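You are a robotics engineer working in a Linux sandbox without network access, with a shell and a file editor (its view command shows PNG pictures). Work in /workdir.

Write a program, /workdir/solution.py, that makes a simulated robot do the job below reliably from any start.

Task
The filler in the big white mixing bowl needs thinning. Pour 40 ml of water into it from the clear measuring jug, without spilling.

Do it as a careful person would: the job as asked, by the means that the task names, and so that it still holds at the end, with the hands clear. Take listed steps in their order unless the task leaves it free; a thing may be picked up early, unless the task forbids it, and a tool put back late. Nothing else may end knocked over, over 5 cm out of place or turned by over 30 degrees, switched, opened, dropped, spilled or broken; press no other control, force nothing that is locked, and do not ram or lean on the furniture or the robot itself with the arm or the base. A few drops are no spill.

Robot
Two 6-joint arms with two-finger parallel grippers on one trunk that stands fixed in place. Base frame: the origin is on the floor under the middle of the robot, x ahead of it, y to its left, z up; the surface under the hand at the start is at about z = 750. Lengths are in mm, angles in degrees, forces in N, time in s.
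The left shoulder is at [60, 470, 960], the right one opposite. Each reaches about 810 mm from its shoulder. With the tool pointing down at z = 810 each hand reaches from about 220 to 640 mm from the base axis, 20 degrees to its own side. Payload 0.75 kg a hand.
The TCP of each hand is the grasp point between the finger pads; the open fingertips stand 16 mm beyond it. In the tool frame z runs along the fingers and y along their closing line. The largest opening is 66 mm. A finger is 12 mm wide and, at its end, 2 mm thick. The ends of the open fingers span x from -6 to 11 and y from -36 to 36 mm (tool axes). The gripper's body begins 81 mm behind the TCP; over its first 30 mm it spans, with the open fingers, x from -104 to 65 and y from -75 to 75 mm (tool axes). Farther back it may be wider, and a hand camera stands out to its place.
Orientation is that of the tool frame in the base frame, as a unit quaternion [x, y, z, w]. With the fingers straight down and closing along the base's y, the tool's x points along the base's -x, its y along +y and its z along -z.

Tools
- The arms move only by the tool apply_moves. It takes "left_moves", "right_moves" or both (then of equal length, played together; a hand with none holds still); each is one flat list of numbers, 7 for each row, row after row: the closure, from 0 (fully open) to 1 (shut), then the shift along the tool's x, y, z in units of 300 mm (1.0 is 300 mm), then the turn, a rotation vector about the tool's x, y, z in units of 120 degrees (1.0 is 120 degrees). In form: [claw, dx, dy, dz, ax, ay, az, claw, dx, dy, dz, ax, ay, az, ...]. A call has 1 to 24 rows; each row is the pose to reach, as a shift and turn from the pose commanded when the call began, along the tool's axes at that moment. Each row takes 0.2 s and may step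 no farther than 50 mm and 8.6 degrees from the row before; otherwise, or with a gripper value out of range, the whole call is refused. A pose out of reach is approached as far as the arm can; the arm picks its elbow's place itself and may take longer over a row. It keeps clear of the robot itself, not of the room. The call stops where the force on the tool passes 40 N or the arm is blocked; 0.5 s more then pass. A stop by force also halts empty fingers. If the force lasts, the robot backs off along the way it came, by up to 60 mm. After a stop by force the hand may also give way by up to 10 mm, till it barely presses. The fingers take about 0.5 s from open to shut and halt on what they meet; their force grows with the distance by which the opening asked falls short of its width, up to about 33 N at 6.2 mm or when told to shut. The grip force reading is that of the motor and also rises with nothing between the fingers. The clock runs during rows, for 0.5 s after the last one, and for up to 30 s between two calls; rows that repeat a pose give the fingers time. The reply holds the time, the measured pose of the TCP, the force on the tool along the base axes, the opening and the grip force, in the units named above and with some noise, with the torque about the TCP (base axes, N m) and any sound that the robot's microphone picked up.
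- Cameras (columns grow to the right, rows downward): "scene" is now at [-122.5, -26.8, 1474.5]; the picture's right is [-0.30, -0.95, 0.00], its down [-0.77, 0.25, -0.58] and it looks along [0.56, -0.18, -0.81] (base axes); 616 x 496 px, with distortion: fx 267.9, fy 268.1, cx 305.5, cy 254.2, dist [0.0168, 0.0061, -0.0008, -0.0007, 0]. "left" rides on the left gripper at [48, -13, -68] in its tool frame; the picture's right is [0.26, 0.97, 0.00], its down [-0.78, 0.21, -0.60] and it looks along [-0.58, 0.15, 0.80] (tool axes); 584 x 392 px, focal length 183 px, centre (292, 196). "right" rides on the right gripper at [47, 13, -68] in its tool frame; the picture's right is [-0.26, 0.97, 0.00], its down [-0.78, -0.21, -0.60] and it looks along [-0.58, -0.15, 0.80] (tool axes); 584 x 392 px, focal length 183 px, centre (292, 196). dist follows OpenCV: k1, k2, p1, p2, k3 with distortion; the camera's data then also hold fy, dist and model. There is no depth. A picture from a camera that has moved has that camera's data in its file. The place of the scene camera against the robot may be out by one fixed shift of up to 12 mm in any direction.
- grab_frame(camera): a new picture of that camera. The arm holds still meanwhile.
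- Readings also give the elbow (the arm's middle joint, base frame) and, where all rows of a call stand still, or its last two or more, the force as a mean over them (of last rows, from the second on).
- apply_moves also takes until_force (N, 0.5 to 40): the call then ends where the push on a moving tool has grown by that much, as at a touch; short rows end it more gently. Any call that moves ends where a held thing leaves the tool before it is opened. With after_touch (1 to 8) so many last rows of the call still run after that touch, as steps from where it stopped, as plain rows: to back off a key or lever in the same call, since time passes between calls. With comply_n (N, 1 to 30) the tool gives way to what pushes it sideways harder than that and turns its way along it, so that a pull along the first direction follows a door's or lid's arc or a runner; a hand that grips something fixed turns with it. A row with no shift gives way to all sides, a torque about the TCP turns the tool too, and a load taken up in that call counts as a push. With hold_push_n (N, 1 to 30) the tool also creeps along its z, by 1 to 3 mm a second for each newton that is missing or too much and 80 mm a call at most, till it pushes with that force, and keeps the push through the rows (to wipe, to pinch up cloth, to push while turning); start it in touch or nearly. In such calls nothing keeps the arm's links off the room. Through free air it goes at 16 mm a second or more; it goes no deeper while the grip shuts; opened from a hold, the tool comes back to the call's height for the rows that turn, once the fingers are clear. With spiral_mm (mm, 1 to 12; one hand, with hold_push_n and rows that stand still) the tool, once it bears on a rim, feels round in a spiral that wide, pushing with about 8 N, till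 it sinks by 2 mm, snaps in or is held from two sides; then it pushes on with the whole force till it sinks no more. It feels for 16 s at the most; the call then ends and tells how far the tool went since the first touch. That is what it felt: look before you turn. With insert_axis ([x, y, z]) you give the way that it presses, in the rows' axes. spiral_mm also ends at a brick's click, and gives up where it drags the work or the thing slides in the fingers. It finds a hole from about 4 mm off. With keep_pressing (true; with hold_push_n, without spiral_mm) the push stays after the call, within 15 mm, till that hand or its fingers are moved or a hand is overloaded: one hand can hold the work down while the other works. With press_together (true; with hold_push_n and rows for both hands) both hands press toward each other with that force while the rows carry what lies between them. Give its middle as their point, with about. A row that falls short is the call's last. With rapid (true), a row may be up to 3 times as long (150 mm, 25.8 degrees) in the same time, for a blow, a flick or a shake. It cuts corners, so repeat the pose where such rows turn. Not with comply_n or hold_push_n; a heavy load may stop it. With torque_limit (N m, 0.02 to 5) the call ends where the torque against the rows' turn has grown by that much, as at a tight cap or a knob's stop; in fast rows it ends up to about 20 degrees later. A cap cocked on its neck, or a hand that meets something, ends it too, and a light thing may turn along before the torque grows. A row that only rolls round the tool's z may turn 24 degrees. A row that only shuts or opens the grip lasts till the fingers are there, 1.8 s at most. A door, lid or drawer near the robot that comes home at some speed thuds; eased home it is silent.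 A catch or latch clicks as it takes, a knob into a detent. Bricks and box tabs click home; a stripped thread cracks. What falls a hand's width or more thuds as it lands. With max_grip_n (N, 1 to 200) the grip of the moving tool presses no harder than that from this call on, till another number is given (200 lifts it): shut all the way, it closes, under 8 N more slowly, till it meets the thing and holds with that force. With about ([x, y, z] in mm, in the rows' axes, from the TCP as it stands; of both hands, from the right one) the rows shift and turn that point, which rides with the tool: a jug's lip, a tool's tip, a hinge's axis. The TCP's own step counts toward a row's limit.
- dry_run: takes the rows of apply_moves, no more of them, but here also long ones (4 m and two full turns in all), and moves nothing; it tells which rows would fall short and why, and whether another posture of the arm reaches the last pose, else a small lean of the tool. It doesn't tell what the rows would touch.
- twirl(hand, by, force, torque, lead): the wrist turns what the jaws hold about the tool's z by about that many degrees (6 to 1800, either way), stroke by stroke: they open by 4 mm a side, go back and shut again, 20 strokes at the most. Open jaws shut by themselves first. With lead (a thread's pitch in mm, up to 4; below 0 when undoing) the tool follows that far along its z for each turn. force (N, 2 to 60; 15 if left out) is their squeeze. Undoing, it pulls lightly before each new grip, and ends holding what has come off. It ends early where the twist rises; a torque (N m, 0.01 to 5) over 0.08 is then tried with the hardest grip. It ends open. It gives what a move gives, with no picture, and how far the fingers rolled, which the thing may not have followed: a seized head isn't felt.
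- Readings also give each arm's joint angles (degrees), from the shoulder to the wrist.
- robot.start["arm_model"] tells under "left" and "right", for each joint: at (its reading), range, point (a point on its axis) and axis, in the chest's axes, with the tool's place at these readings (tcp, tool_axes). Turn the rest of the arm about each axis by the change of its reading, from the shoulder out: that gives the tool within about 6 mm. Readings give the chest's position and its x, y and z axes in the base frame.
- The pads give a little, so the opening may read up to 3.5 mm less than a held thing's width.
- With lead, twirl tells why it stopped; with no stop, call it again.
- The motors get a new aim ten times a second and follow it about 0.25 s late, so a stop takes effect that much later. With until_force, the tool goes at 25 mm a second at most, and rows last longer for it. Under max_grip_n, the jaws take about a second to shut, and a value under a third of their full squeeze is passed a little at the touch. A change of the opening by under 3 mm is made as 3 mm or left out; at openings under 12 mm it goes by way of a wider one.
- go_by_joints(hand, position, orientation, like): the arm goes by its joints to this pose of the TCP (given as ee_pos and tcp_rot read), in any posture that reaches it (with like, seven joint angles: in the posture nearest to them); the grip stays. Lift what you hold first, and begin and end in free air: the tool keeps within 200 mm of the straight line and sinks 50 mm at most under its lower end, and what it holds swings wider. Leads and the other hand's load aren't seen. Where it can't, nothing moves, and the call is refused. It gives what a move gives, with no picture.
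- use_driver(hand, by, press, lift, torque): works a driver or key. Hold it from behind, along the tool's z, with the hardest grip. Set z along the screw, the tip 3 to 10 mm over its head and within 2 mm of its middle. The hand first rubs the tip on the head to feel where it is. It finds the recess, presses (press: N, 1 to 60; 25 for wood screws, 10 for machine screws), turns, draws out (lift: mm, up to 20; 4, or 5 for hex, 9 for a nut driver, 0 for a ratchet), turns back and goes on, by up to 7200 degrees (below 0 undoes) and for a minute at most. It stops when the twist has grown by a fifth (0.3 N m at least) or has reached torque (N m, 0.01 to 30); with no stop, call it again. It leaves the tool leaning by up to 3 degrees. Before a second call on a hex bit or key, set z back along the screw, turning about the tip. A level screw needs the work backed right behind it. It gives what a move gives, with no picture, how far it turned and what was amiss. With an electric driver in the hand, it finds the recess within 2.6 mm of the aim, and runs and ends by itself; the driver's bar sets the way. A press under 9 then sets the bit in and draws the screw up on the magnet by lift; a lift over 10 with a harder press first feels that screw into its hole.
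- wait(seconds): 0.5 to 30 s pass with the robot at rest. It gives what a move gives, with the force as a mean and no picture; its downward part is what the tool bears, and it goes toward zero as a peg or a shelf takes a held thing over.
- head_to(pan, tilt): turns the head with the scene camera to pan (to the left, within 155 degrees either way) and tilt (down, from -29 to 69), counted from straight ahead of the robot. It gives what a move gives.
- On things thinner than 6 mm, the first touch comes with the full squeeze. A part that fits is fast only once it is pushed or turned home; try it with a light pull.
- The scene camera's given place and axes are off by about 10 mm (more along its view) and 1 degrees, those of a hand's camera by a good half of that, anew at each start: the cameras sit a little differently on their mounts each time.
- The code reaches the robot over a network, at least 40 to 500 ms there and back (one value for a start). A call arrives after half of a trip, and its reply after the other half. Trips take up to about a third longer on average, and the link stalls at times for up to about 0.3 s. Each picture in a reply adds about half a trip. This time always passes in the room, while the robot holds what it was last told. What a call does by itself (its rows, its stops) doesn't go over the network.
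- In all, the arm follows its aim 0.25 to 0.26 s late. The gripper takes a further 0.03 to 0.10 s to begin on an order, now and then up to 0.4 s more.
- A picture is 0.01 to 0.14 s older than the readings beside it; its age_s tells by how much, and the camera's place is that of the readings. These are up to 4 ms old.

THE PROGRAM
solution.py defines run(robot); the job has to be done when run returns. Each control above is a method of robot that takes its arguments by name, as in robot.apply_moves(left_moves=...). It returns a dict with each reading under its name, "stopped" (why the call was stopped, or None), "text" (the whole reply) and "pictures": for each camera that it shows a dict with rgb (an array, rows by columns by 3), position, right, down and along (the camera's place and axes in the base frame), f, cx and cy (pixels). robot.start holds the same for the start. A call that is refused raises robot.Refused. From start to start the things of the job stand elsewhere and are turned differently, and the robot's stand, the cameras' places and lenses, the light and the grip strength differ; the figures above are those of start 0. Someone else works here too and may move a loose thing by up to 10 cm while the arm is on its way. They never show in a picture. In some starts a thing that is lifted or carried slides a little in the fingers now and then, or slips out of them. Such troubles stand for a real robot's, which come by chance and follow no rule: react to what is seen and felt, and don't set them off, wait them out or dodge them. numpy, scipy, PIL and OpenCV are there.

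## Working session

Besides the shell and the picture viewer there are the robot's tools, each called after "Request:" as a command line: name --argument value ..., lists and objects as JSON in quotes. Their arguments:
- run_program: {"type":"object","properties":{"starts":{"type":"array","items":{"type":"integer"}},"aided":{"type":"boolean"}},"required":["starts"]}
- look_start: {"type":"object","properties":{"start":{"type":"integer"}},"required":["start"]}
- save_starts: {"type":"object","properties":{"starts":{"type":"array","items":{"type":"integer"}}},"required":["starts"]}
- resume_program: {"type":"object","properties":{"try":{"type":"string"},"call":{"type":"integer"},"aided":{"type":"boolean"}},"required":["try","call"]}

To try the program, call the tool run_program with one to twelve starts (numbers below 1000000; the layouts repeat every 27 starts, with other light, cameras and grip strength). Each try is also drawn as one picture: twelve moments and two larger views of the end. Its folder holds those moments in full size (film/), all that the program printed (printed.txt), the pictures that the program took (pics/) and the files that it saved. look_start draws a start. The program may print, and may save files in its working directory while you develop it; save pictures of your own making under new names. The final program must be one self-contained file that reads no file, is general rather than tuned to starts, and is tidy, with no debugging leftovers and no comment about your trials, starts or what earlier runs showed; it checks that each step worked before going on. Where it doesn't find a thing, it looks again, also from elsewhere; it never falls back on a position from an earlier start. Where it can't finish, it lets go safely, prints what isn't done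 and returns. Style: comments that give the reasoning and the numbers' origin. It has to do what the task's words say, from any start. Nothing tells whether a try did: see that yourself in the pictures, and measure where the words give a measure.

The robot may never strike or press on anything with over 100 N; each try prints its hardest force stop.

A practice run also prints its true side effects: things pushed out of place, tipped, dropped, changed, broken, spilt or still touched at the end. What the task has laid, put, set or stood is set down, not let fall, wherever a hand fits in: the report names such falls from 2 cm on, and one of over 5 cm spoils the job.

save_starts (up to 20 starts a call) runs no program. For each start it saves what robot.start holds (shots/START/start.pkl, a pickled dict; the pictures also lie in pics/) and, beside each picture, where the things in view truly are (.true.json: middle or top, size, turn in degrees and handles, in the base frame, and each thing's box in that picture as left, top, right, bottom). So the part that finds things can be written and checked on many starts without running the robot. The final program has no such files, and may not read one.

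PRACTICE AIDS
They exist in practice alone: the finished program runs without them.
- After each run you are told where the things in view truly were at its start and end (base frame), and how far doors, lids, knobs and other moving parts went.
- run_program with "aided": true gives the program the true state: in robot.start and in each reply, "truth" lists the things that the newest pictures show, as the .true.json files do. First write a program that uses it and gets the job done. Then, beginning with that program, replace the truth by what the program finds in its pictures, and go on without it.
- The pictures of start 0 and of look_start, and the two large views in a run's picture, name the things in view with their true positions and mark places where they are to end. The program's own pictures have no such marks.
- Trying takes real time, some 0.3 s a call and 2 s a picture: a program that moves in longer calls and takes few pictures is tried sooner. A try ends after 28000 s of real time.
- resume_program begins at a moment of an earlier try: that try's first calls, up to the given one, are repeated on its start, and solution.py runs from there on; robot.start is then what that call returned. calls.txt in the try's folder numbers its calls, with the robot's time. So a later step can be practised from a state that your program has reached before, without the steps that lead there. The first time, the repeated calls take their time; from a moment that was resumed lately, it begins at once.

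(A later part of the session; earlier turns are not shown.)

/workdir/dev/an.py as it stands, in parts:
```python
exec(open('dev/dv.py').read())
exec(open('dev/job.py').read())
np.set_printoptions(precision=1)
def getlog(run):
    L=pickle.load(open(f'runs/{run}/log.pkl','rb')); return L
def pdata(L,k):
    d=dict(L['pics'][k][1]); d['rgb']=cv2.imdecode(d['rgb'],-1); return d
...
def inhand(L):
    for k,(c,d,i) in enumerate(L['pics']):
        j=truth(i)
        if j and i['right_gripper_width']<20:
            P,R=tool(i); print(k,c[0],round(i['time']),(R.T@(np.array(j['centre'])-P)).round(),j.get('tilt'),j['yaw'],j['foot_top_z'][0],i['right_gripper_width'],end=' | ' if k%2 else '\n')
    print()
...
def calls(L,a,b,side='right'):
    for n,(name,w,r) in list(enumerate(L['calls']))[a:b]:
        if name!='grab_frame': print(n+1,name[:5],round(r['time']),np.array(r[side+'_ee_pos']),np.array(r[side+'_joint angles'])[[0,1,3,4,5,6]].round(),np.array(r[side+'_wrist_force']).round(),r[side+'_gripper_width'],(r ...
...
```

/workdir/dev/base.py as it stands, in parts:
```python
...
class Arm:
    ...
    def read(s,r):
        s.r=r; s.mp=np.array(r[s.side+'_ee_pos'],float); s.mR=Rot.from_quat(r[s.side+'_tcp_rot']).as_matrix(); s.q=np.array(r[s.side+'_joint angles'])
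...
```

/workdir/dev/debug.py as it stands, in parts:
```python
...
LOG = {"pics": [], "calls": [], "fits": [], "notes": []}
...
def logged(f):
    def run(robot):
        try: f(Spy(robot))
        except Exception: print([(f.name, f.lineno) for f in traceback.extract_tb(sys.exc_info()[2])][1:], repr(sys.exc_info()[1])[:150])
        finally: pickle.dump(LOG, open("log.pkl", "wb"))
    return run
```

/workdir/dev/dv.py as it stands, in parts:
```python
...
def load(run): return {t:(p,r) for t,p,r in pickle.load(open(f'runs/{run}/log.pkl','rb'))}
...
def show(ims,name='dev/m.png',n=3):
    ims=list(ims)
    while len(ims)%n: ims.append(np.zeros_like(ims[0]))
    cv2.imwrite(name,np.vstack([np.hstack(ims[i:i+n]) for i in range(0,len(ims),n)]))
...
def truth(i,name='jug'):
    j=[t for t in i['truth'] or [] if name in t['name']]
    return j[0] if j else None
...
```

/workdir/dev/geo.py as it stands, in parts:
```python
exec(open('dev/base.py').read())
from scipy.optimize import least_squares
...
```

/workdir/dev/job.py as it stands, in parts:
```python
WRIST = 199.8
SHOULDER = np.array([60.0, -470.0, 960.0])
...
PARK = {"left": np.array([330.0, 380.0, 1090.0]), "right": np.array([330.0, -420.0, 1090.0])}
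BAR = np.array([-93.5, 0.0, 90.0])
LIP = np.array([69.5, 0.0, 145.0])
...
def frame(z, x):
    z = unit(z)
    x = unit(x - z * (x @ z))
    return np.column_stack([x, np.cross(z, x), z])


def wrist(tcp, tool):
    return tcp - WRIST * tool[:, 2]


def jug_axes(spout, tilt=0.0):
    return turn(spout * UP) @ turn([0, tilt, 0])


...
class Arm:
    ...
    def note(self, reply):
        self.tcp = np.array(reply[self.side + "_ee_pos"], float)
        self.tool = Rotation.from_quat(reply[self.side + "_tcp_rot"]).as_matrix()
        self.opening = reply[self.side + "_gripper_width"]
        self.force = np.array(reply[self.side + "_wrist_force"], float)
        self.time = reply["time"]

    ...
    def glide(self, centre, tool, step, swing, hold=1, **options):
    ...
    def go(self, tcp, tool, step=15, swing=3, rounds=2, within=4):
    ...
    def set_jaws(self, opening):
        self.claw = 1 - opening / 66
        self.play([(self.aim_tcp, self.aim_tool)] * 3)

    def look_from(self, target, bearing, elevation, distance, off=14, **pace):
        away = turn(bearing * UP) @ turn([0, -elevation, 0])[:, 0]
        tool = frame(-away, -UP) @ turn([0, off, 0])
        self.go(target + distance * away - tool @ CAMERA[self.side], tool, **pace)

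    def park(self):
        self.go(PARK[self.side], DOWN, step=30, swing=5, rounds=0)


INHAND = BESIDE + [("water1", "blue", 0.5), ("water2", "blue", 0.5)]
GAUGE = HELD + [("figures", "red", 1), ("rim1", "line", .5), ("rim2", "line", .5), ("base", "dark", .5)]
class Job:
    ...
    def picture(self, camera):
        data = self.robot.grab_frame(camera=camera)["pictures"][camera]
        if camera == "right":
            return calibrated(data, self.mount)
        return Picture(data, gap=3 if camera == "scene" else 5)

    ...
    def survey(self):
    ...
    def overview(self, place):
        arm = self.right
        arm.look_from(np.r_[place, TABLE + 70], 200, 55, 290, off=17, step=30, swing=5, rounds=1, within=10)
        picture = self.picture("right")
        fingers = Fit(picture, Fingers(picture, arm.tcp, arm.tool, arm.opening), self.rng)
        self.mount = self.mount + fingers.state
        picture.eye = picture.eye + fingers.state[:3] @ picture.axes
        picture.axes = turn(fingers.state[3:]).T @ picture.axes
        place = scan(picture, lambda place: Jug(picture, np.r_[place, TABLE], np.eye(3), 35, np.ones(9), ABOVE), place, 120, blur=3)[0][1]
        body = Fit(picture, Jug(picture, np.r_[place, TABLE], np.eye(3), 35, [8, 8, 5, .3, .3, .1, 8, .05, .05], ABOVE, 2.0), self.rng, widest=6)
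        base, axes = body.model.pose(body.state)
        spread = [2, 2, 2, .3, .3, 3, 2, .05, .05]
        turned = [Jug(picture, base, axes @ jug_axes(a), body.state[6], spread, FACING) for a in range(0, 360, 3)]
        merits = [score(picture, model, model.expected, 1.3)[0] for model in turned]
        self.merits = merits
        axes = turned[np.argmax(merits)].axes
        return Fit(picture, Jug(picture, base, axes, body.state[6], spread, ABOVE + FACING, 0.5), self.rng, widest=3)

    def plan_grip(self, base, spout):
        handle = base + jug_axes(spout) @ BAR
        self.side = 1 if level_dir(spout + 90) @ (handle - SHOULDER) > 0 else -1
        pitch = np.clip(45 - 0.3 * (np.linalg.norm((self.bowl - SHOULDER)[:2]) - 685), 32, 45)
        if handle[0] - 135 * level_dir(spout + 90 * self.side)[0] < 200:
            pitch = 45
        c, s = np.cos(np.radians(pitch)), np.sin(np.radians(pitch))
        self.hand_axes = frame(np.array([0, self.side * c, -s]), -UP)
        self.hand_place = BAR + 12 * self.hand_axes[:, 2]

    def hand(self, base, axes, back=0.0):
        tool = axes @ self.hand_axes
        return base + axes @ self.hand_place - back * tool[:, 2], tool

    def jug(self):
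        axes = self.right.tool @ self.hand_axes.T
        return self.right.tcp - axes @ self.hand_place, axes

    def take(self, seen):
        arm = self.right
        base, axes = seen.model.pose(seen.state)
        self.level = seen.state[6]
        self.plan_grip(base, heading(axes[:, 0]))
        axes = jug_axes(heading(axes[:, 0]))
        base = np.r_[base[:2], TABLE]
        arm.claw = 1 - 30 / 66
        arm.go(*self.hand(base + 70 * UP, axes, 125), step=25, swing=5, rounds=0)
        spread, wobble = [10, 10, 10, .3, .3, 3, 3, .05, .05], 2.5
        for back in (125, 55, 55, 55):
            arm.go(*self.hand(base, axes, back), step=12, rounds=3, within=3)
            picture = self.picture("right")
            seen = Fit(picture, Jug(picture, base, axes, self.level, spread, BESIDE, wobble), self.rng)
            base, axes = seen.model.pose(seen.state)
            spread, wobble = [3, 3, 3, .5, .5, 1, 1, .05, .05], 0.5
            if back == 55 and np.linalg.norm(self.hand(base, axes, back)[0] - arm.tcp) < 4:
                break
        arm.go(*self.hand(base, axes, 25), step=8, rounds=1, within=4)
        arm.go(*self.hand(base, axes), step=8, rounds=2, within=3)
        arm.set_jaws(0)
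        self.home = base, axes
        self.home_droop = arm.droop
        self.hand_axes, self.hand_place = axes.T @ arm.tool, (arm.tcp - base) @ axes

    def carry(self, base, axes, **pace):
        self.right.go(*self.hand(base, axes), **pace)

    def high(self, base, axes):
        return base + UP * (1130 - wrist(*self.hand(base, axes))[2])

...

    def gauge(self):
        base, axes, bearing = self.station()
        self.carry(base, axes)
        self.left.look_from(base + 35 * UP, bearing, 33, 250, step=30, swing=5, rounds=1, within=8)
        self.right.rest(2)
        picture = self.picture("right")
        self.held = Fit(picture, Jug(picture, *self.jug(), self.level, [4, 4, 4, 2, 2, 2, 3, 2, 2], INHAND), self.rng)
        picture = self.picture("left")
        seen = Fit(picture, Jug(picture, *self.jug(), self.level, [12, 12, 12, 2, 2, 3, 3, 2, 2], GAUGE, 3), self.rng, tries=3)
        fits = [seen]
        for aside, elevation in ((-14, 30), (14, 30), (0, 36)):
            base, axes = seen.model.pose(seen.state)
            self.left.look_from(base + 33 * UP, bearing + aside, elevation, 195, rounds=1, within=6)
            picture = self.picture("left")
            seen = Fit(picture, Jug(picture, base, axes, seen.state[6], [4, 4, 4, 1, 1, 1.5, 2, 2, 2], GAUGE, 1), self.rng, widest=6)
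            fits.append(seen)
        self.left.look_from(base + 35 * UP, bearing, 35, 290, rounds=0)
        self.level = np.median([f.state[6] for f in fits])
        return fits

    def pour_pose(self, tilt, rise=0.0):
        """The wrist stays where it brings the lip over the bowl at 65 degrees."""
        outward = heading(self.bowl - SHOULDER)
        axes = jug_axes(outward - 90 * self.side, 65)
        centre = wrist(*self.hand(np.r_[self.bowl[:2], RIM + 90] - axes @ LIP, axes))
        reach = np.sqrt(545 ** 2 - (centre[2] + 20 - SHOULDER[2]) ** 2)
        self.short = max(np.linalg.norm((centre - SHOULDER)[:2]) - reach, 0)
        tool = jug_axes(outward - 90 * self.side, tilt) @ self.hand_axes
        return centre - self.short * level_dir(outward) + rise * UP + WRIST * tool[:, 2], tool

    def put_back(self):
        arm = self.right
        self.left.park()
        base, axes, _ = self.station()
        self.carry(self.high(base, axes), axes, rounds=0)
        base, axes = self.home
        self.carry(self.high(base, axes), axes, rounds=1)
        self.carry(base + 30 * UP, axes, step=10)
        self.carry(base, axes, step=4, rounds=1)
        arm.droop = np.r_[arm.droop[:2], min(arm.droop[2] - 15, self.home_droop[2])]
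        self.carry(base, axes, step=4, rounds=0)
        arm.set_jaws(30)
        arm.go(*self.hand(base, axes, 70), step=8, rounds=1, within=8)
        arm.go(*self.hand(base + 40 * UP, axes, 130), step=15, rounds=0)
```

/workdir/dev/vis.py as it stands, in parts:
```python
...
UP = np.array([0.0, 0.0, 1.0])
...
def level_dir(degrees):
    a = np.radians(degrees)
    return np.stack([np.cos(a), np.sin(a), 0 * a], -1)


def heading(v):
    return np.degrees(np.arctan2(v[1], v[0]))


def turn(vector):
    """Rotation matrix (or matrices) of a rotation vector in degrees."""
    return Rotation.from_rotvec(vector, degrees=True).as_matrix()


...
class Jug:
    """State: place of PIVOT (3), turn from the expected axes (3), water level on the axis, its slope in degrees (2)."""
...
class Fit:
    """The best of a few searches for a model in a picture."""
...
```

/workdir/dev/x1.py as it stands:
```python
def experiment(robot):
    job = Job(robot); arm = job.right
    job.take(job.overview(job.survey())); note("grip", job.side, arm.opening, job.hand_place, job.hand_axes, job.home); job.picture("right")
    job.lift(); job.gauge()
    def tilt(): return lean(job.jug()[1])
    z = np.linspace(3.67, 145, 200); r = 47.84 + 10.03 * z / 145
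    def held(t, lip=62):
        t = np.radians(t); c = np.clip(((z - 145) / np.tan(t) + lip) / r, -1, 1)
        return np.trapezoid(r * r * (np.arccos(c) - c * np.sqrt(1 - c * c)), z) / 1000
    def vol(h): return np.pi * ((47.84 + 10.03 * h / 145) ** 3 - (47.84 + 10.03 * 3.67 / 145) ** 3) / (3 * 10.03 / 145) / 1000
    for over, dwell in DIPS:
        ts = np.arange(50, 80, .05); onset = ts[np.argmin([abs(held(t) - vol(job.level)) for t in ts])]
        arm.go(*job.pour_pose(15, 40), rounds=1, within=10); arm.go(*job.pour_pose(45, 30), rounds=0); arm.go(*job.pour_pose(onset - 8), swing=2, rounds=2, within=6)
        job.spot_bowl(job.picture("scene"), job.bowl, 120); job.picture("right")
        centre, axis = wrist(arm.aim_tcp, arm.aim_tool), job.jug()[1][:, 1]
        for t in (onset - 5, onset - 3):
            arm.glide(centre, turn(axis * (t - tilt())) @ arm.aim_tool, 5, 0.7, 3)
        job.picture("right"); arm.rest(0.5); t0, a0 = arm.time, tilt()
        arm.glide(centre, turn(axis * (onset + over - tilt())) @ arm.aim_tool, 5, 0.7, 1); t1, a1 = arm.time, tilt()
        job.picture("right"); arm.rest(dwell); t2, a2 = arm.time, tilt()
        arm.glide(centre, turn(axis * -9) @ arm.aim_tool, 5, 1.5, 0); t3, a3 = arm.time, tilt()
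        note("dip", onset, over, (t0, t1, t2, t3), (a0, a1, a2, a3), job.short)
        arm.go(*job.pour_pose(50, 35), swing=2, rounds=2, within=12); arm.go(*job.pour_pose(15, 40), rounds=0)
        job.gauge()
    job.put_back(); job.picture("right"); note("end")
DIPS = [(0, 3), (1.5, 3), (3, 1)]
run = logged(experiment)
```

View /workdir/dev/m.png

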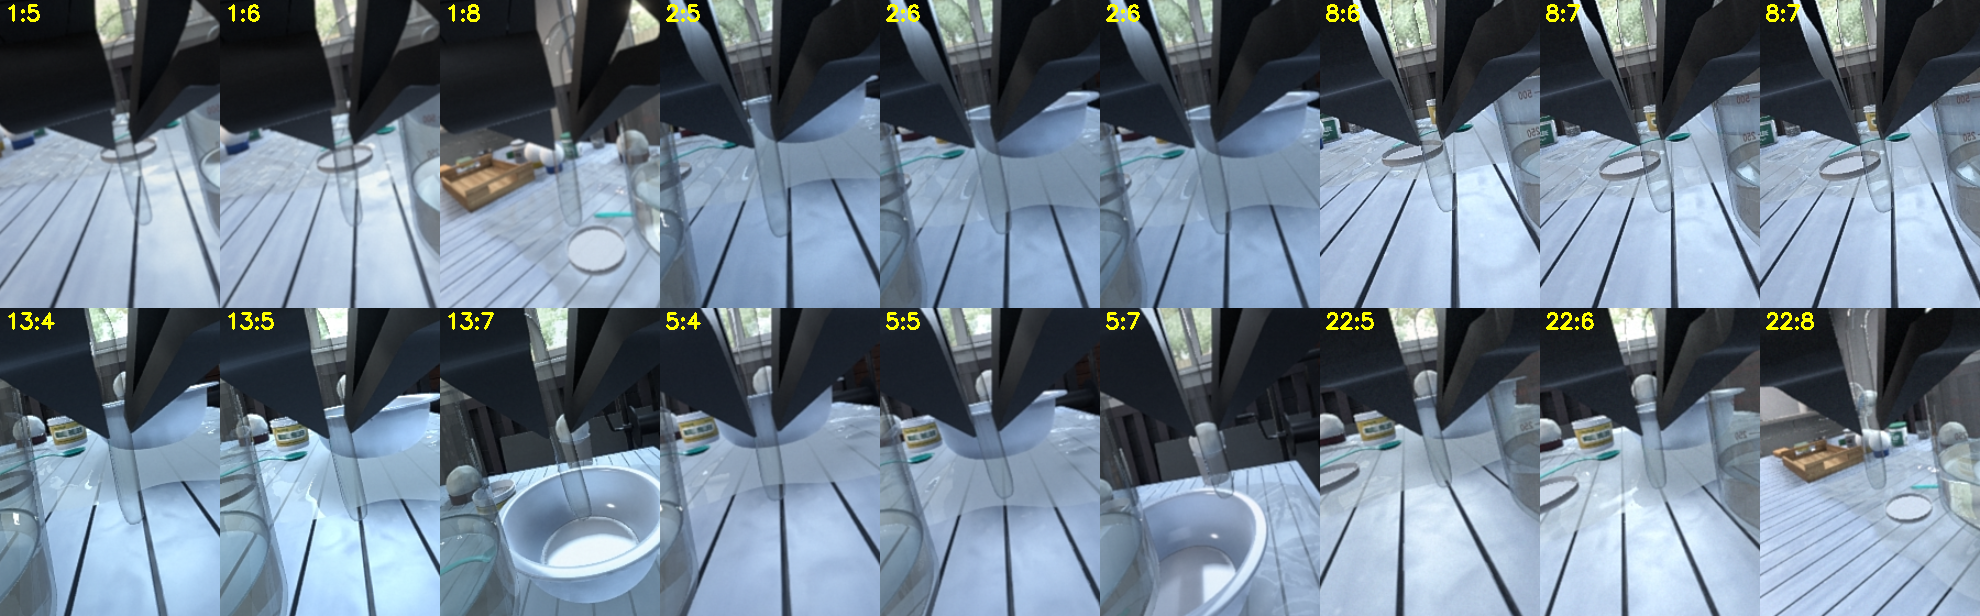

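```bash
cd /workdir; python - <<'E'
s=open('dev/job.py').read()
s=s.replace("""        arm.go(*self.hand(base, axes, 25), step=8, rounds=1, within=4)
""","""        self.before_grip(base, axes)
        arm.go(*self.hand(base, axes, 25), step=8, rounds=1, within=4)
""").replace("    def carry(self","    def before_grip(self, base, axes):\n        pass\n\n    def carry(self")
open('dev/job.py','w').write(s)
E
cat > dev/x4.py <<'E'

def experiment(robot):
    job = Job(robot); arm = job.right
    place = job.survey(); seen = job.overview(place)
    def rep():
        job.picture("right"); return [t for t in LOG["pics"][-1][2]["truth"] if "jug" in t["name"]][0]
    def setgrip(pitch, depth, z):
        c, s = np.cos(np.radians(pitch)), np.sin(np.radians(pitch))
        job.hand_axes = frame(np.array([0, job.side * c, -s]), -UP); job.hand_place = np.array([-94, 0, z]) + depth * job.hand_axes[:, 2]
    def plan(base, spout):
        job.side = 1 if level_dir(spout + 90) @ (base - SHOULDER) > 0 else -1; setgrip(40, 12, 100)
    def before(base, axes):
        job.pitch = 12 if (base + axes @ BAR)[0] > 340 else 27
        setgrip(job.pitch, 14, 103); arm.go(*job.hand(base, axes, 55), step=8, rounds=3, within=3); job.picture("right")
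    job.plan_grip, job.before_grip = plan, before
    job.take(seen)
    base, axes = job.home; out = []; last = [None]
    def step(tag):
        j = rep(); c = (np.array(j["centre"]) - arm.tcp) @ job.jug()[1]
        if last[0] is not None: out.append("%s%s %s" % (tag, ",".join("%d" % round(v) for v in c - last[0]), j.get("tilt")))
        last[0] = c
    step(""); w0 = arm.opening
    try:
        job.carry(base + 30 * UP, axes, step=6, rounds=1, within=8); step("L"); job.carry(base + 150 * UP, axes, rounds=1, within=8); step("U")
        mid, ax = np.array([440., -120, 900]), jug_axes(10 - 90 * job.side); job.carry(mid, ax, rounds=1); step("S")
        centre, upright = wrist(arm.aim_tcp, arm.aim_tool), arm.aim_tool
        for k in range(5):
            arm.glide(centre + [60, -60, 0], upright, 10, 3); arm.glide(centre, upright, 10, 3); step("c")
        for k in range(5):
            arm.glide(centre, turn(ax[:, 1] * 50) @ upright, 15, 3); arm.glide(centre, upright, 15, 3); step("t")
    finally:
        print(job.side, job.pitch, w0, arm.opening, LOG["pics"][-1][2]["right_grasp_force"], *out, sep="|")
run = logged(experiment)
E
cat dev/vis.py dev/job.py dev/debug.py dev/x4.py > solution.py; python dev/mock.py | tail -2 | cut -c1-150
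```

```text
1|12|9.6|9.6|0.1|L-4,-3,-30 None|U-16,-13,-118 None|S-47,-33,39 None|c0,0,0 None|c0,0,0 None|c0,0,0 None|c0,0,0 None|c0,0,0 None|t0,0,0 None|t0,0,0 No
mock ok 105.5
```

Request:
run_program --starts '[1,2,8,13]' --aided true

```text
start 1: the program ran to its end; ended at 133 s after 64 calls; force stops 0; side effects: water jug is still touched; picture: runs/016_start1/film.png
truly, at the start (base frame, mm): measuring jug middle [310.0, -30.0, 822.0], turned 109.0 degrees; plastic mixing bowl middle [625.0, -144.0, 790.0], turned -90.0 degrees; tub lid middle [507.0, 83.0, 755.0], turned -90.0 degrees; plastic spoon middle [600.0, 59.0, 758.0], turned -72.0 degrees
truly, at the end (base frame, mm): measuring jug middle [428.0, -88.0, 974.0], turned 100.0 degrees; plastic mixing bowl middle [625.0, -144.0, 790.0], turned -90.0 degrees; tub lid middle [507.0, 83.0, 755.0], turned -90.0 degrees; plastic spoon middle [600.0, 59.0, 758.0], turned -72.0 degrees; plastic drop sheet middle [646.0, -12.0, 752.0], its own corners [[421.0, 338.0, 764.0], [432.0, -359.0, 756.0], [857.0, -352.0, 751.0], [809.0, 333.0, 757.0]], 100% lying open; filler tub middle [732.0, 37.0, 786.0], turned -76.0 degrees; wooden tray middle [525.0, 575.0, 781.0], turned -90.0 degrees
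1|27|9.1|7.3|33.0|L-3,4,-9 7|U-2,3,3 8|S0,-2,0 8|c0,-1,0 9|c0,1,0 9|c0,0,0 9|c0,0,0 9|c0,-5,-1 9|t0,-10,-1 10|t1,2,1 10|t0,-1,0 10|t0,0,0 10|t0,1,1 10

start 2: the program ran to its end; ended at 129 s after 59 calls; force stops 0; side effects: water jug is still touched; picture: runs/016_start2/film.png
truly, at the start (base frame, mm): measuring jug middle [311.0, -82.0, 822.0], turned -75.0 degrees; plastic mixing bowl middle [625.0, -194.0, 790.0], turned -90.0 degrees; tub lid middle [507.0, 33.0, 755.0], turned -90.0 degrees
truly, at the end (base frame, mm): measuring jug middle [439.0, -125.0, 961.0], turned -76.0 degrees; plastic mixing bowl middle [625.0, -194.0, 790.0], turned -90.0 degrees; plastic drop sheet middle [646.0, -62.0, 752.0], its own corners [[421.0, 288.0, 764.0], [432.0, -409.0, 756.0], [857.0, -402.0, 751.0], [809.0, 283.0, 757.0]], 100% lying open; plastic spoon middle [600.0, 9.0, 758.0], turned -72.0 degrees; tub lid middle [507.0, 33.0, 755.0], turned -90.0 degrees; filler tub middle [732.0, -13.0, 786.0], turned -76.0 degrees; wooden tray middle [525.0, 525.0, 781.0], turned -90.0 degrees
-1|27|8.0|7.8|32.9|L-2,0,-6 5|U-2,-2,3 5|S-1,3,-4 6|c1,0,0 7|c-1,1,0 7|c0,1,0 7|c0,0,0 7|c1,0,0 7|t0,0,1 8|t1,0,0 7|t0,0,0 8|t0,0,0 7|t0,0,-1 7

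start 8: the program ran to its end; ended at 125 s after 64 calls; force stops 0; side effects: water jug is still touched; picture: runs/016_start8/film.png
truly, at the start (base frame, mm): measuring jug middle [373.0, -9.0, 822.0], turned 107.0 degrees; plastic mixing bowl middle [675.0, -94.0, 790.0], turned -90.0 degrees; tub lid middle [557.0, 133.0, 755.0], turned -90.0 degrees
truly, at the end (base frame, mm): measuring jug middle [447.0, -88.0, 1000.0], turned 104.0 degrees; plastic mixing bowl middle [675.0, -94.0, 790.0], turned -90.0 degrees; tub lid middle [557.0, 133.0, 755.0], turned -90.0 degrees; plastic spoon middle [650.0, 109.0, 758.0], turned -72.0 degrees; plastic drop sheet middle [696.0, 38.0, 752.0], its own corners [[471.0, 388.0, 764.0], [482.0, -309.0, 756.0], [907.0, -302.0, 751.0], [859.0, 383.0, 757.0]], 100% lying open; filler tub middle [782.0, 87.0, 786.0], turned -76.0 degrees
1|12|6.4|6.1|19.6|L0,-2,-5 3|U4,0,1 3|S-4,2,1 6|c0,0,0 7|c1,0,0 7|c0,-1,0 7|c0,0,0 7|c0,0,0 7|t0,0,0 7|t-1,0,0 7|t1,0,0 7|t-1,0,0 7|t0,0,0 7

start 13: the program ran to its end; ended at 130 s after 62 calls; force stops 0; side effects: water jug is still touched; picture: runs/016_start13/film.png
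truly, at the start (base frame, mm): measuring jug middle [365.0, -79.0, 822.0], turned -76.0 degrees; plastic mixing bowl middle [675.0, -194.0, 790.0], turned -90.0 degrees; tub lid middle [557.0, 33.0, 755.0], turned -90.0 degrees
truly, at the end (base frame, mm): measuring jug middle [458.0, -155.0, 962.0], turned -84.0 degrees; plastic mixing bowl middle [675.0, -194.0, 790.0], turned -90.0 degrees; plastic drop sheet middle [696.0, -62.0, 752.0], its own corners [[471.0, 288.0, 764.0], [482.0, -409.0, 756.0], [907.0, -402.0, 751.0], [859.0, 283.0, 757.0]], 100% lying open; tub lid middle [557.0, 33.0, 755.0], turned -90.0 degrees; plastic spoon middle [650.0, 9.0, 758.0], turned -72.0 degrees; filler tub middle [782.0, -13.0, 786.0], turned -76.0 degrees; wooden tray middle [575.0, 525.0, 781.0], turned -90.0 degrees
-1|12|6.6|4.3|33.1|L-3,-1,-6 7|U5,2,-3 8|S0,0,2 8|c-1,0,0 8|c1,0,-1 8|c0,0,1 8|c0,0,-1 8|c0,0,0 8|t0,0,1 8|t0,-1,-1 8|t0,0,-1 8|t0,0,0 8|t0,8,6 8
```

```bash
cd /workdir; python - <<'E'
exec(open('dev/an.py').read())
ims=[]
for s in (1,8,13):
    L=getlog(f'016_start{s}')
    k=[k for k,(c,d,i) in enumerate(L['pics']) if i['right_gripper_width']<20]
    print(s,[L['pics'][q][2]['right_gripper_width'] for q in k],[truth(L['pics'][q][2])['yaw'] for q in k])
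    for q in (k[0]-1,k[4],k[-1]): ims.append(cv2.putText(cv2.cvtColor(pdata(L,q)['rgb'],cv2.COLOR_RGB2BGR)[::-1,::-1].copy(),f'{s}:{q}',(5,20),0,.7,(0,255,255),2))
show(ims,n=3)
E
ls runs/016_start1/film | head -20
```

```text
1 [9.1, 9.1, 9.1, 8.8, 8.8, 8.8, 8.8, 8.8, 8.4, 7.7, 7.3, 7.3, 7.3, 7.3] [107.0, 109.0, 110.0, 104.0, 104.0, 104.0, 104.0, 104.0, 103.0, 99.0, 100.0, 100.0, 99.0, 100.0]
8 [6.4, 6.1, 6.1, 6.1, 6.1, 6.1, 6.1, 6.1, 6.1, 6.1, 6.1, 6.1, 6.1, 6.1] [106.0, 104.0, 103.0, 104.0, 104.0, 104.0, 104.0, 104.0, 104.0, 104.0, 104.0, 104.0, 104.0, 104.0]
13 [6.6, 12.5, 5.9, 5.9, 5.9, 5.9, 5.9, 5.9, 5.9, 5.9, 5.9, 5.9, 5.9, 4.3] [-75.0, -75.0, -75.0, -84.0, -84.0, -84.0, -84.0, -84.0, -84.0, -84.0, -84.0, -84.0, -84.0, -84.0]
00_0s.png
01_8s.png
02_20s.png
03_25s.png
04_39s.png
05_52s.png
06_65s.png
07_77s.png
08_91s.png
09_100s.png
10_118s.png
11_133s.png
```

View /workdir/dev/m.png

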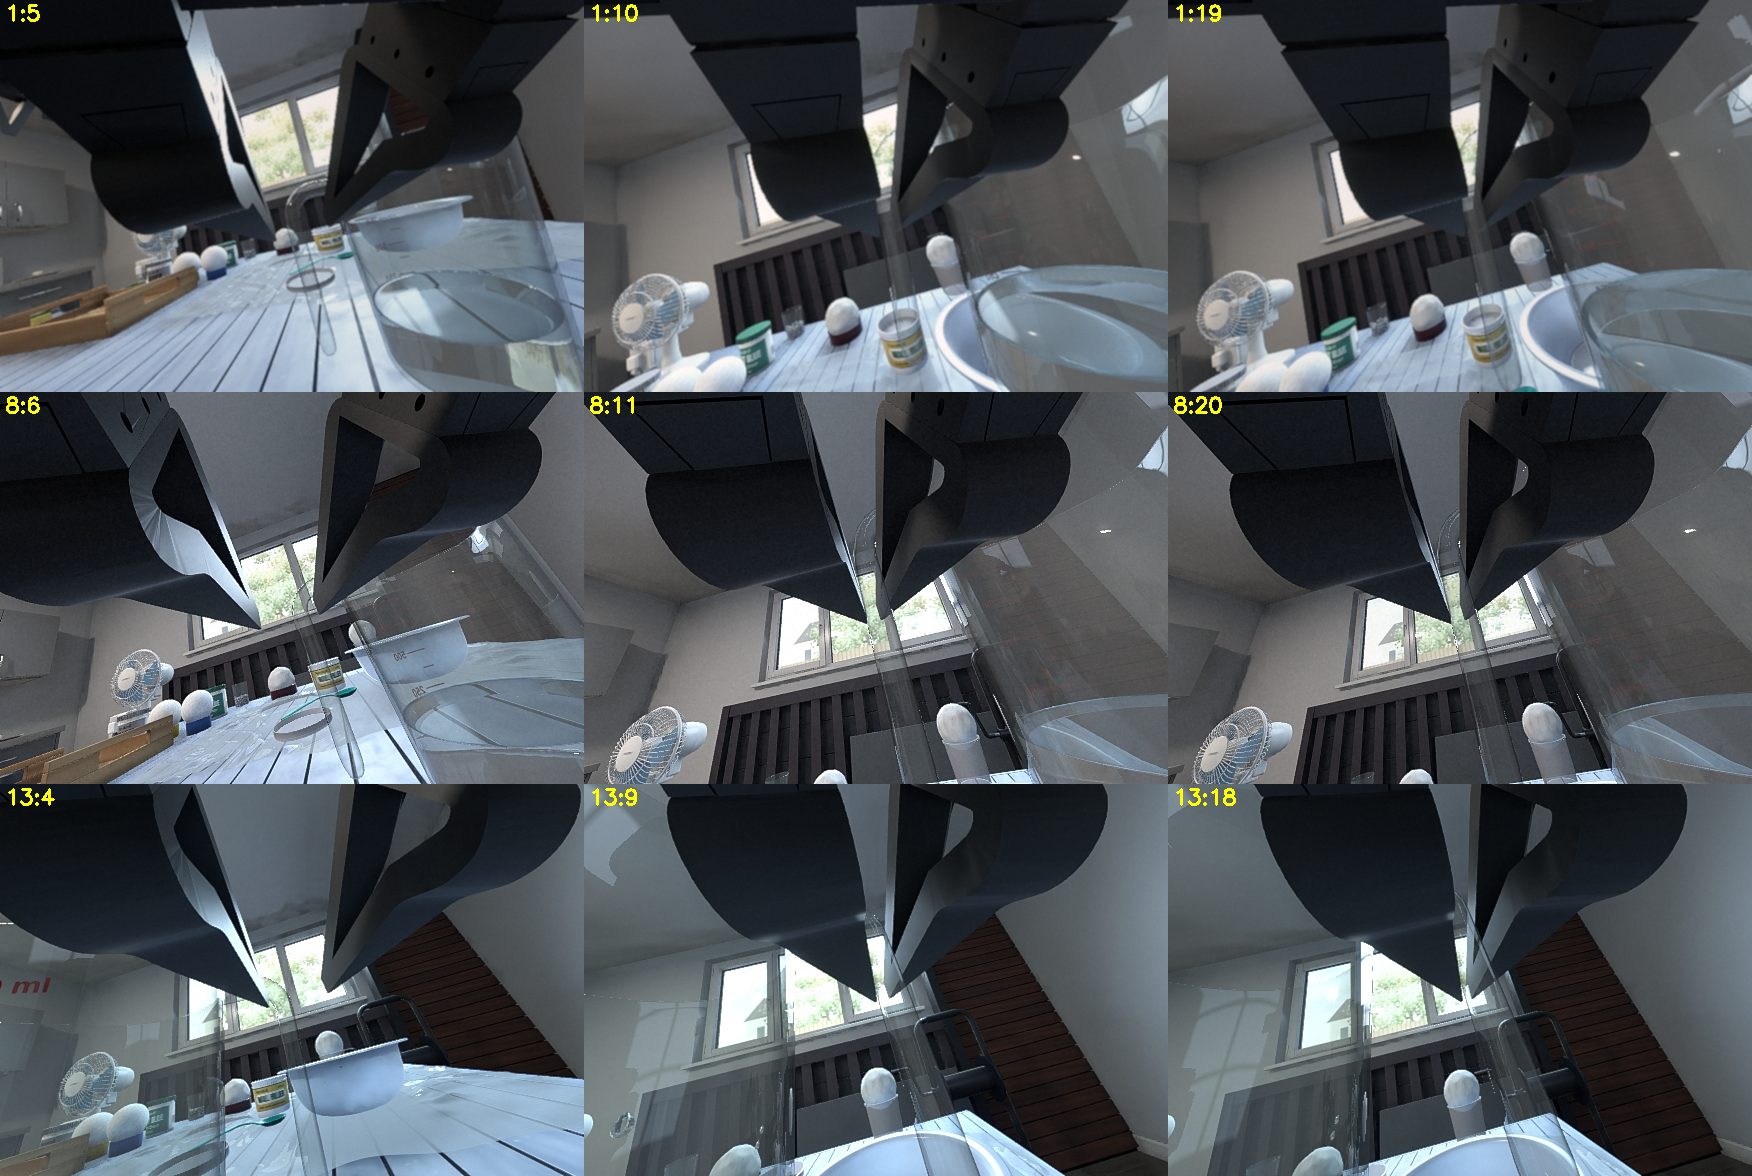

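```bash
cd /workdir; python - <<'E'
exec(open('dev/an.py').read())
a=[cv2.imread(f'runs/016_start1/film/{f}') for f in ('04_39s.png','06_65s.png')]; print(a[0].shape); show(a,n=2)
L=getlog('016_start1'); calls(L,14,30)
E
```

```text
(400, 640, 3)
16 apply 33 [265.8  30.1 879.3] [ 86.  36.  95. -80.  58. 123.] [2. 2. 5.] 30.1 
17 apply 34 [263.4  26.7 877.3] [ 86.  36.  95. -81.  58. 123.] [ 2. -3.  5.] 30.1 
19 apply 36 [286.2  29.6 861. ] [ 83.  39.  93. -83.  57. 123.] [ -3. -14.   5.] 30.1 
20 apply 38 [289.1  33.3 864.1] [ 83.  40.  92. -83.  56. 122.] [ -3. -16.   5.] 30.1 
21 apply 39 [307.6  42.3 855.3] [ 81.  42.  89. -84.  55. 122.] [ -7. -14.   8.] 30.1 
22 apply 40 [308.1  43.8 855.5] [ 81.  42.  89. -85.  54. 122.] [-5.  7.  8.] 30.1 
23 apply 42 [307.9  43.3 854.9] [ 81.  42.  90. -85.  54. 122.] [-5. 10.  7.] 30.1 
24 apply 43 [309.6  41.9 854. ] [ 80.  42.  90. -84.  54. 122.] [-4.  4.  8.] 9.1 
26 apply 46 [310.7  36.2 854.5] [ 80.  41.  90. -81.  54. 120.] [  1.  11. -12.] 8.8 
27 apply 48 [312.   38.6 871.1] [ 80.  40.  90. -81.  54. 119.] [  3.  12. -14.] 9.1 
29 apply 51 [312.6  42.3 989.3] [ 80.  28.  84. -70.  59.  98.] [  1.   2. -14.] 9.1 
30 apply 52 [ 309.5   43.4 1001.3] [ 80.  27.  84. -70.  59.  98.] [  4.  11. -10.] 9.1 
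```

View /workdir/dev/m.png

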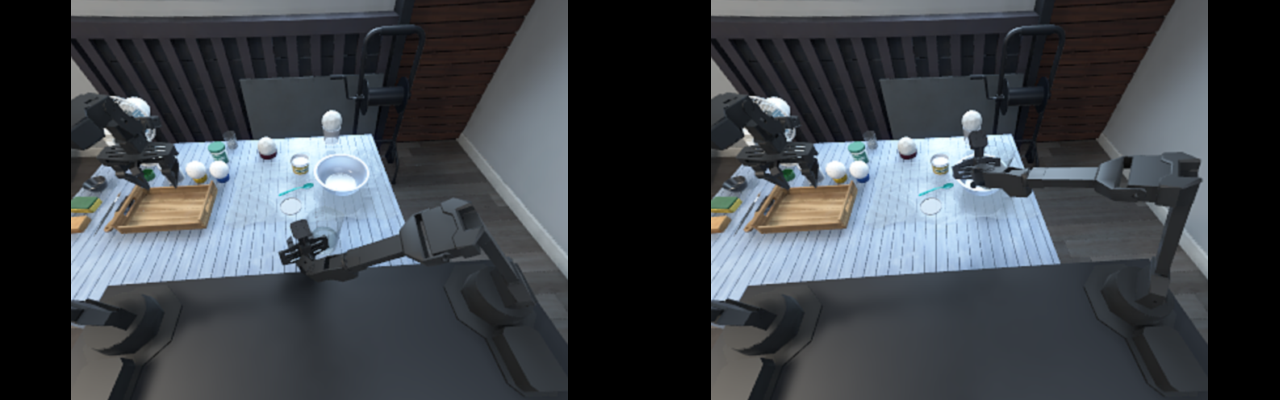

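```bash
cd /workdir; python - <<'E'
s=open('dev/job.py').read()
a=s.index("        pitch = np.clip(45"); b=s.index("    def hand(self")
s=s[:a]+'''        c, s = np.cos(np.radians(28)), np.sin(np.radians(28))
        self.hand_axes = frame(np.array([0, self.side * c, -s]), -UP)
        self.hand_place = BAR + 14 * self.hand_axes[:, 2]

'''+s[b:]
s=s.replace("BAR = np.array([-93.5, 0.0, 90.0])","BAR = np.array([-94.0, 0.0, 103.0])")
s=s.replace("        self.before_grip(base, axes)\n","").replace("    def before_grip(self, base, axes):\n        pass\n\n","")
s=s.replace('''        arm.go(*self.hand(base + 70 * UP, axes, 125), step=25, swing=5, rounds=0)
''','''        tcp, tool = self.hand(base + 110 * UP, axes, 90)
        arm.go(tcp, tool @ turn([0, 35, 0]), step=25, swing=5, rounds=0)
''')
a=s.index("    def high(self"); b=s.index("    def gauge(self")
s=s[:a]+'''    def swing_over(self, base, axes):
        """Where the hand must pass from one side of the forearm to the other, it does so high and far out."""
        here, there = (self.right.tcp, self.right.tool), self.hand(base, axes)
        outward = [(wrist(*pose) - SHOULDER) * [1, 1, 0] for pose in (here, there)]
        if np.cross(outward[0], here[1][:, 2])[2] * np.cross(outward[1], there[1][:, 2])[2] < 0:
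            bearing = heading(outward[0] + outward[1])
            tool = jug_axes(bearing - 90 * self.side) @ self.hand_axes
            self.right.go(SHOULDER + 470 * level_dir(bearing) + 175 * UP + WRIST * tool[:, 2], tool, rounds=0)
        self.carry(base, axes, rounds=0)

    def station(self):
        if self.side > 0:
            return np.array([420.0, 20.0, 885.0]), jug_axes(-8, -6), 85
        return np.array([470.0, -110.0, 885.0]), jug_axes(100, -6), 150

    def lift(self):
        base, axes = self.home
        self.carry(base + 30 * UP, axes, step=6, rounds=1, within=8)
        self.carry(base + 140 * UP, axes, rounds=1, within=10)
        self.swing_over(*self.station()[:2])

'''+s[b:]
s=s.replace('''        picture = self.picture("right")
        self.held = Fit(picture, Jug(picture, *self.jug(), self.level, [4, 4, 4, 2, 2, 2, 3, 2, 2], INHAND), self.rng)
        picture = self.picture("left")
        seen = Fit(picture, Jug(picture, *self.jug(), self.level, [12, 12, 12, 2, 2, 3, 3, 2, 2], GAUGE, 3), self.rng, tries=3)
''','''        self.picture("right")
        picture = self.picture("left")
        axes = jug_axes(heading(axes[:, 0]))
        seen = Fit(picture, Jug(picture, self.right.tcp - axes @ self.hand_place, axes, self.level, [12, 12, 12, 3, 3, 4, 3, 3, 3], GAUGE, 3), self.rng, tries=4)
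''')
s=s.replace("self.left.look_from(base + 35 * UP, bearing, 33, 250","self.left.look_from(base + 25 * UP, bearing, 33, 250")
s=s.replace("outward - 90 * self.side","outward - 70 * self.side")
a=s.index("    def put_back(self")
s=s[:a]+'''    def put_back(self):
        arm = self.right
        self.left.park()
        base, axes = self.home
        hanging = axes @ turn([0, -4, 0])
        base = base + (axes - hanging) @ BAR
        self.swing_over(base + 140 * UP, hanging)
        self.carry(base + 90 * UP, hanging, rounds=2)
        self.carry(base + 40 * UP, hanging, step=10, rounds=0)
        try:
            arm.glide(wrist(arm.aim_tcp, arm.aim_tool) - 90 * UP, arm.aim_tool, 6, 3, 0, until_force=7)
        except Blocked:
            pass
        arm.set_jaws(30)
        arm.go(arm.tcp - 60 * arm.tool[:, 2], arm.tool, step=8, rounds=0)
        arm.go(arm.tcp - 60 * arm.tool[:, 2] + 40 * UP, arm.tool, step=15, rounds=0)
'''
open('dev/job.py','w').write(s)
s=open('dev/x1.py').read()
s=s.replace("DIPS = [(0, 3), (1.5, 3), (3, 1)]","DIPS = [(-3, 3), (-1.5, 3), (0, 3), (0, 0.5), (-1.5, 8)]").replace("onset - 8), swing","onset - 10), swing").replace("(onset - 5, onset - 3)","(onset - 7.5, onset - 5.5)").replace("axis * -9","axis * -10")
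open('dev/x1.py','w').write(s)
E
cat > dev/paths.py <<'E'
import sys,json,glob,types,numpy as np
sys.path.insert(0,'/workdir'); import solution as S, pickle
from scipy.spatial.transform import Rotation as R
B={}; exec(open('dev/base.py').read(),B)
class Robot:
    def __init__(s,n):
        s.start=pickle.load(open(f'shots/{n}/start.pkl','rb')); s.r={k:v for k,v in s.start.items() if k!='pictures'}; s.tr={'left':[],'right':[]}; s.tag=''
    def apply_moves(s,**k):
        for side in('left','right'):
            if side+'_moves' in k:
                Q=R.from_quat(s.r[side+'_tcp_rot']); p=np.array(s.r[side+'_ee_pos'])
                for row in np.reshape(k[side+'_moves'],(-1,7)):
                    P=p+Q.apply(row[1:4]*300); q=Q*R.from_rotvec(row[4:]*120,degrees=True); sol=B['ik'](side,P,q.as_matrix()); s.tr[side].append((s.tag,sol[0] if sol else np.full(6,np.nan)))
                s.r[side+'_ee_pos']=P; s.r[side+'_tcp_rot']=q.as_quat(); s.r[side+'_gripper_width']=max(66*(1-row[0]),8)
        return dict(s.r,stopped=None)
    def wait(s,seconds): return dict(s.r,stopped=None)
class F:
    def __init__(s,pic,model,*a,**k): s.model=model; s.state=model.expected; s.merit=99
S.Fit=F; S.Job.picture=lambda s,c: types.SimpleNamespace(eye=np.zeros(3))
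for n in range(27):
    T={}
    for f in glob.glob(f'shots/{n}/pics/*.true.json'):
        d=json.load(open(f)); d=d if isinstance(d,list) else d.get('things',d)
        for t in d: T[t['name']]=t
    j=T['measuring jug']; base=np.array(j['centre'])-11.5*S.level_dir(j['yaw']); base[2]=750
    r=Robot(n); job=S.Job(r); job.bowl=np.r_[T['plastic mixing bowl']['centre'][:2],831]; a=job.right
    job.left.park(); a.park(); a.look_from(base+70*S.UP,200,55,290,off=17); r.tag='take'
    job.take(F(0,S.Jug(job.picture(0),base,S.jug_axes(j['yaw']+180),35,np.ones(9),[]))); r.tag='lift'; job.lift(); job.gauge(); r.tag='pour'
    for t,u in ((15,40),(45,30),(55,0),(68,0),(50,35),(15,40)): a.go(*job.pour_pose(t,u))
    job.gauge(); r.tag='back'; job.put_back(); out=''
    for tag in ('take','lift','pour','back'):
        q=np.array([q for t,q in r.tr['right'] if t==tag]); out+=f' {tag} j4>{q[:,2].min():.0f} j5<{np.abs(q[:,3]).max():.0f} j6>{q[:,4].min():.0f} j7<{np.abs(q[:,5]).max():.0f}'
    q=np.array([q for t,q in r.tr['left']])
    print(n,job.side,round(job.short),out,*(['L',q.min(0).round(),q.max(0).round()] if n in(1,2) else []))
E
cat dev/vis.py dev/job.py dev/debug.py dev/x1.py > solution.py; python dev/paths.py
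```

```text
0 1 0  take j4>64 j5<75 j6>61 j7<120 lift j4>76 j5<97 j6>10 j7<119 pour j4>64 j5<97 j6>20 j7<114 back j4>74 j5<93 j6>10 j7<121
1 1 0  take j4>73 j5<84 j6>52 j7<124 lift j4>80 j5<97 j6>10 j7<122 pour j4>74 j5<97 j6>20 j7<114 back j4>80 j5<93 j6>10 j7<125 L [ 18. -14.  60.  -0.  45. -92.] [ 60.  30. 101.  49. 100.  60.]
2 -1 0  take j4>108 j5<114 j6>46 j7<156 lift j4>118 j5<113 j6>24 j7<154 pour j4>82 j5<106 j6>24 j7<127 back j4>120 j5<124 j6>25 j7<171 L [ 18. -14.  48. -40.  34.  18.] [ 69.  43. 101.   0. 105.  64.]
3 -1 0  take j4>102 j5<121 j6>39 j7<155 lift j4>118 j5<120 j6>24 j7<153 pour j4>74 j5<106 j6>24 j7<127 back j4>119 j5<131 j6>25 j7<170
4 1 0  take j4>112 j5<114 j6>44 j7<152 lift j4>80 j5<113 j6>10 j7<150 pour j4>82 j5<97 j6>20 j7<114 back j4>80 j5<116 j6>10 j7<155
5 -1 0  take j4>95 j5<105 j6>48 j7<145 lift j4>116 j5<106 j6>24 j7<144 pour j4>64 j5<106 j6>24 j7<127 back j4>117 j5<114 j6>25 j7<160
6 1 0  take j4>106 j5<101 j6>51 j7<145 lift j4>80 j5<100 j6>10 j7<144 pour j4>74 j5<97 j6>20 j7<114 back j4>80 j5<104 j6>10 j7<149
7 -1 0  take j4>57 j5<71 j6>68 j7<122 lift j4>77 j5<106 j6>24 j7<127 pour j4>64 j5<106 j6>24 j7<127 back j4>79 j5<102 j6>26 j7<133
8 1 33  take j4>58 j5<81 j6>49 j7<117 lift j4>72 j5<97 j6>10 j7<114 pour j4>61 j5<97 j6>20 j7<114 back j4>70 j5<93 j6>10 j7<118
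9 -1 0  take j4>105 j5<125 j6>37 j7<157 lift j4>118 j5<124 j6>24 j7<156 pour j4>74 j5<106 j6>24 j7<127 back j4>120 j5<135 j6>25 j7<172
10 1 0  take j4>74 j5<80 j6>58 j7<125 lift j4>80 j5<97 j6>10 j7<124 pour j4>74 j5<97 j6>20 j7<114 back j4>80 j5<93 j6>10 j7<126
11 1 33  take j4>82 j5<113 j6>38 j7<143 lift j4>103 j5<112 j6>20 j7<142 pour j4>61 j5<97 j6>20 j7<114 back j4>104 j5<124 j6>22 j7<158
12 -1 0  take j4>85 j5<79 j6>62 j7<136 lift j4>103 j5<106 j6>24 j7<135 pour j4>64 j5<106 j6>24 j7<127 back j4>104 j5<102 j6>26 j7<148
13 -1 0  take j4>103 j5<119 j6>40 j7<153 lift j4>118 j5<118 j6>24 j7<152 pour j4>66 j5<106 j6>23 j7<127 back j4>119 j5<129 j6>25 j7<168
14 -1 0  take j4>93 j5<101 j6>46 j7<137 lift j4>80 j5<106 j6>9 j7<136 pour j4>82 j5<106 j6>24 j7<127 back j4>80 j5<104 j6>9 j7<140
15 1 53  take j4>65 j5<77 j6>60 j7<120 lift j4>78 j5<97 j6>10 j7<119 pour j4>61 j5<97 j6>20 j7<114 back j4>76 j5<92 j6>10 j7<121
16 -1 0  take j4>113 j5<126 j6>40 j7<161 lift j4>118 j5<126 j6>24 j7<160 pour j4>82 j5<106 j6>24 j7<127 back j4>120 j5<136 j6>25 j7<177
17 1 0  take j4>nan j5<nan j6>nan j7<nan lift j4>41 j5<97 j6>10 j7<114 pour j4>64 j5<97 j6>20 j7<114 back j4>37 j5<94 j6>10 j7<109
18 -1 0  take j4>107 j5<81 j6>63 j7<149 lift j4>118 j5<106 j6>24 j7<148 pour j4>74 j5<106 j6>24 j7<127 back j4>119 j5<103 j6>27 j7<163
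19 1 0  take j4>98 j5<88 j6>56 j7<139 lift j4>80 j5<97 j6>10 j7<138 pour j4>82 j5<97 j6>20 j7<114 back j4>80 j5<92 j6>10 j7<141
20 -1 0  take j4>96 j5<79 j6>63 j7<141 lift j4>111 j5<106 j6>24 j7<141 pour j4>74 j5<106 j6>24 j7<127 back j4>112 j5<102 j6>27 j7<154
21 1 36  take j4>41 j5<109 j6>19 j7<124 lift j4>61 j5<97 j6>10 j7<114 pour j4>61 j5<97 j6>20 j7<114 back j4>60 j5<113 j6>10 j7<124
22 1 33  take j4>67 j5<80 j6>55 j7<121 lift j4>79 j5<97 j6>10 j7<119 pour j4>61 j5<97 j6>20 j7<114 back j4>77 j5<92 j6>10 j7<122
23 -1 33  take j4>108 j5<103 j6>52 j7<152 lift j4>118 j5<106 j6>24 j7<151 pour j4>61 j5<106 j6>24 j7<127 back j4>119 j5<113 j6>27 j7<167
24 1 0  take j4>73 j5<80 j6>57 j7<124 lift j4>80 j5<97 j6>10 j7<123 pour j4>66 j5<97 j6>20 j7<114 back j4>80 j5<92 j6>10 j7<125
25 1 9  take j4>81 j5<81 j6>58 j7<129 lift j4>80 j5<97 j6>10 j7<128 pour j4>61 j5<97 j6>20 j7<114 back j4>80 j5<91 j6>10 j7<130
26 -1 0  take j4>79 j5<86 j6>56 j7<133 lift j4>100 j5<106 j6>24 j7<133 pour j4>64 j5<106 j6>24 j7<127 back j4>102 j5<103 j6>26 j7<147
```

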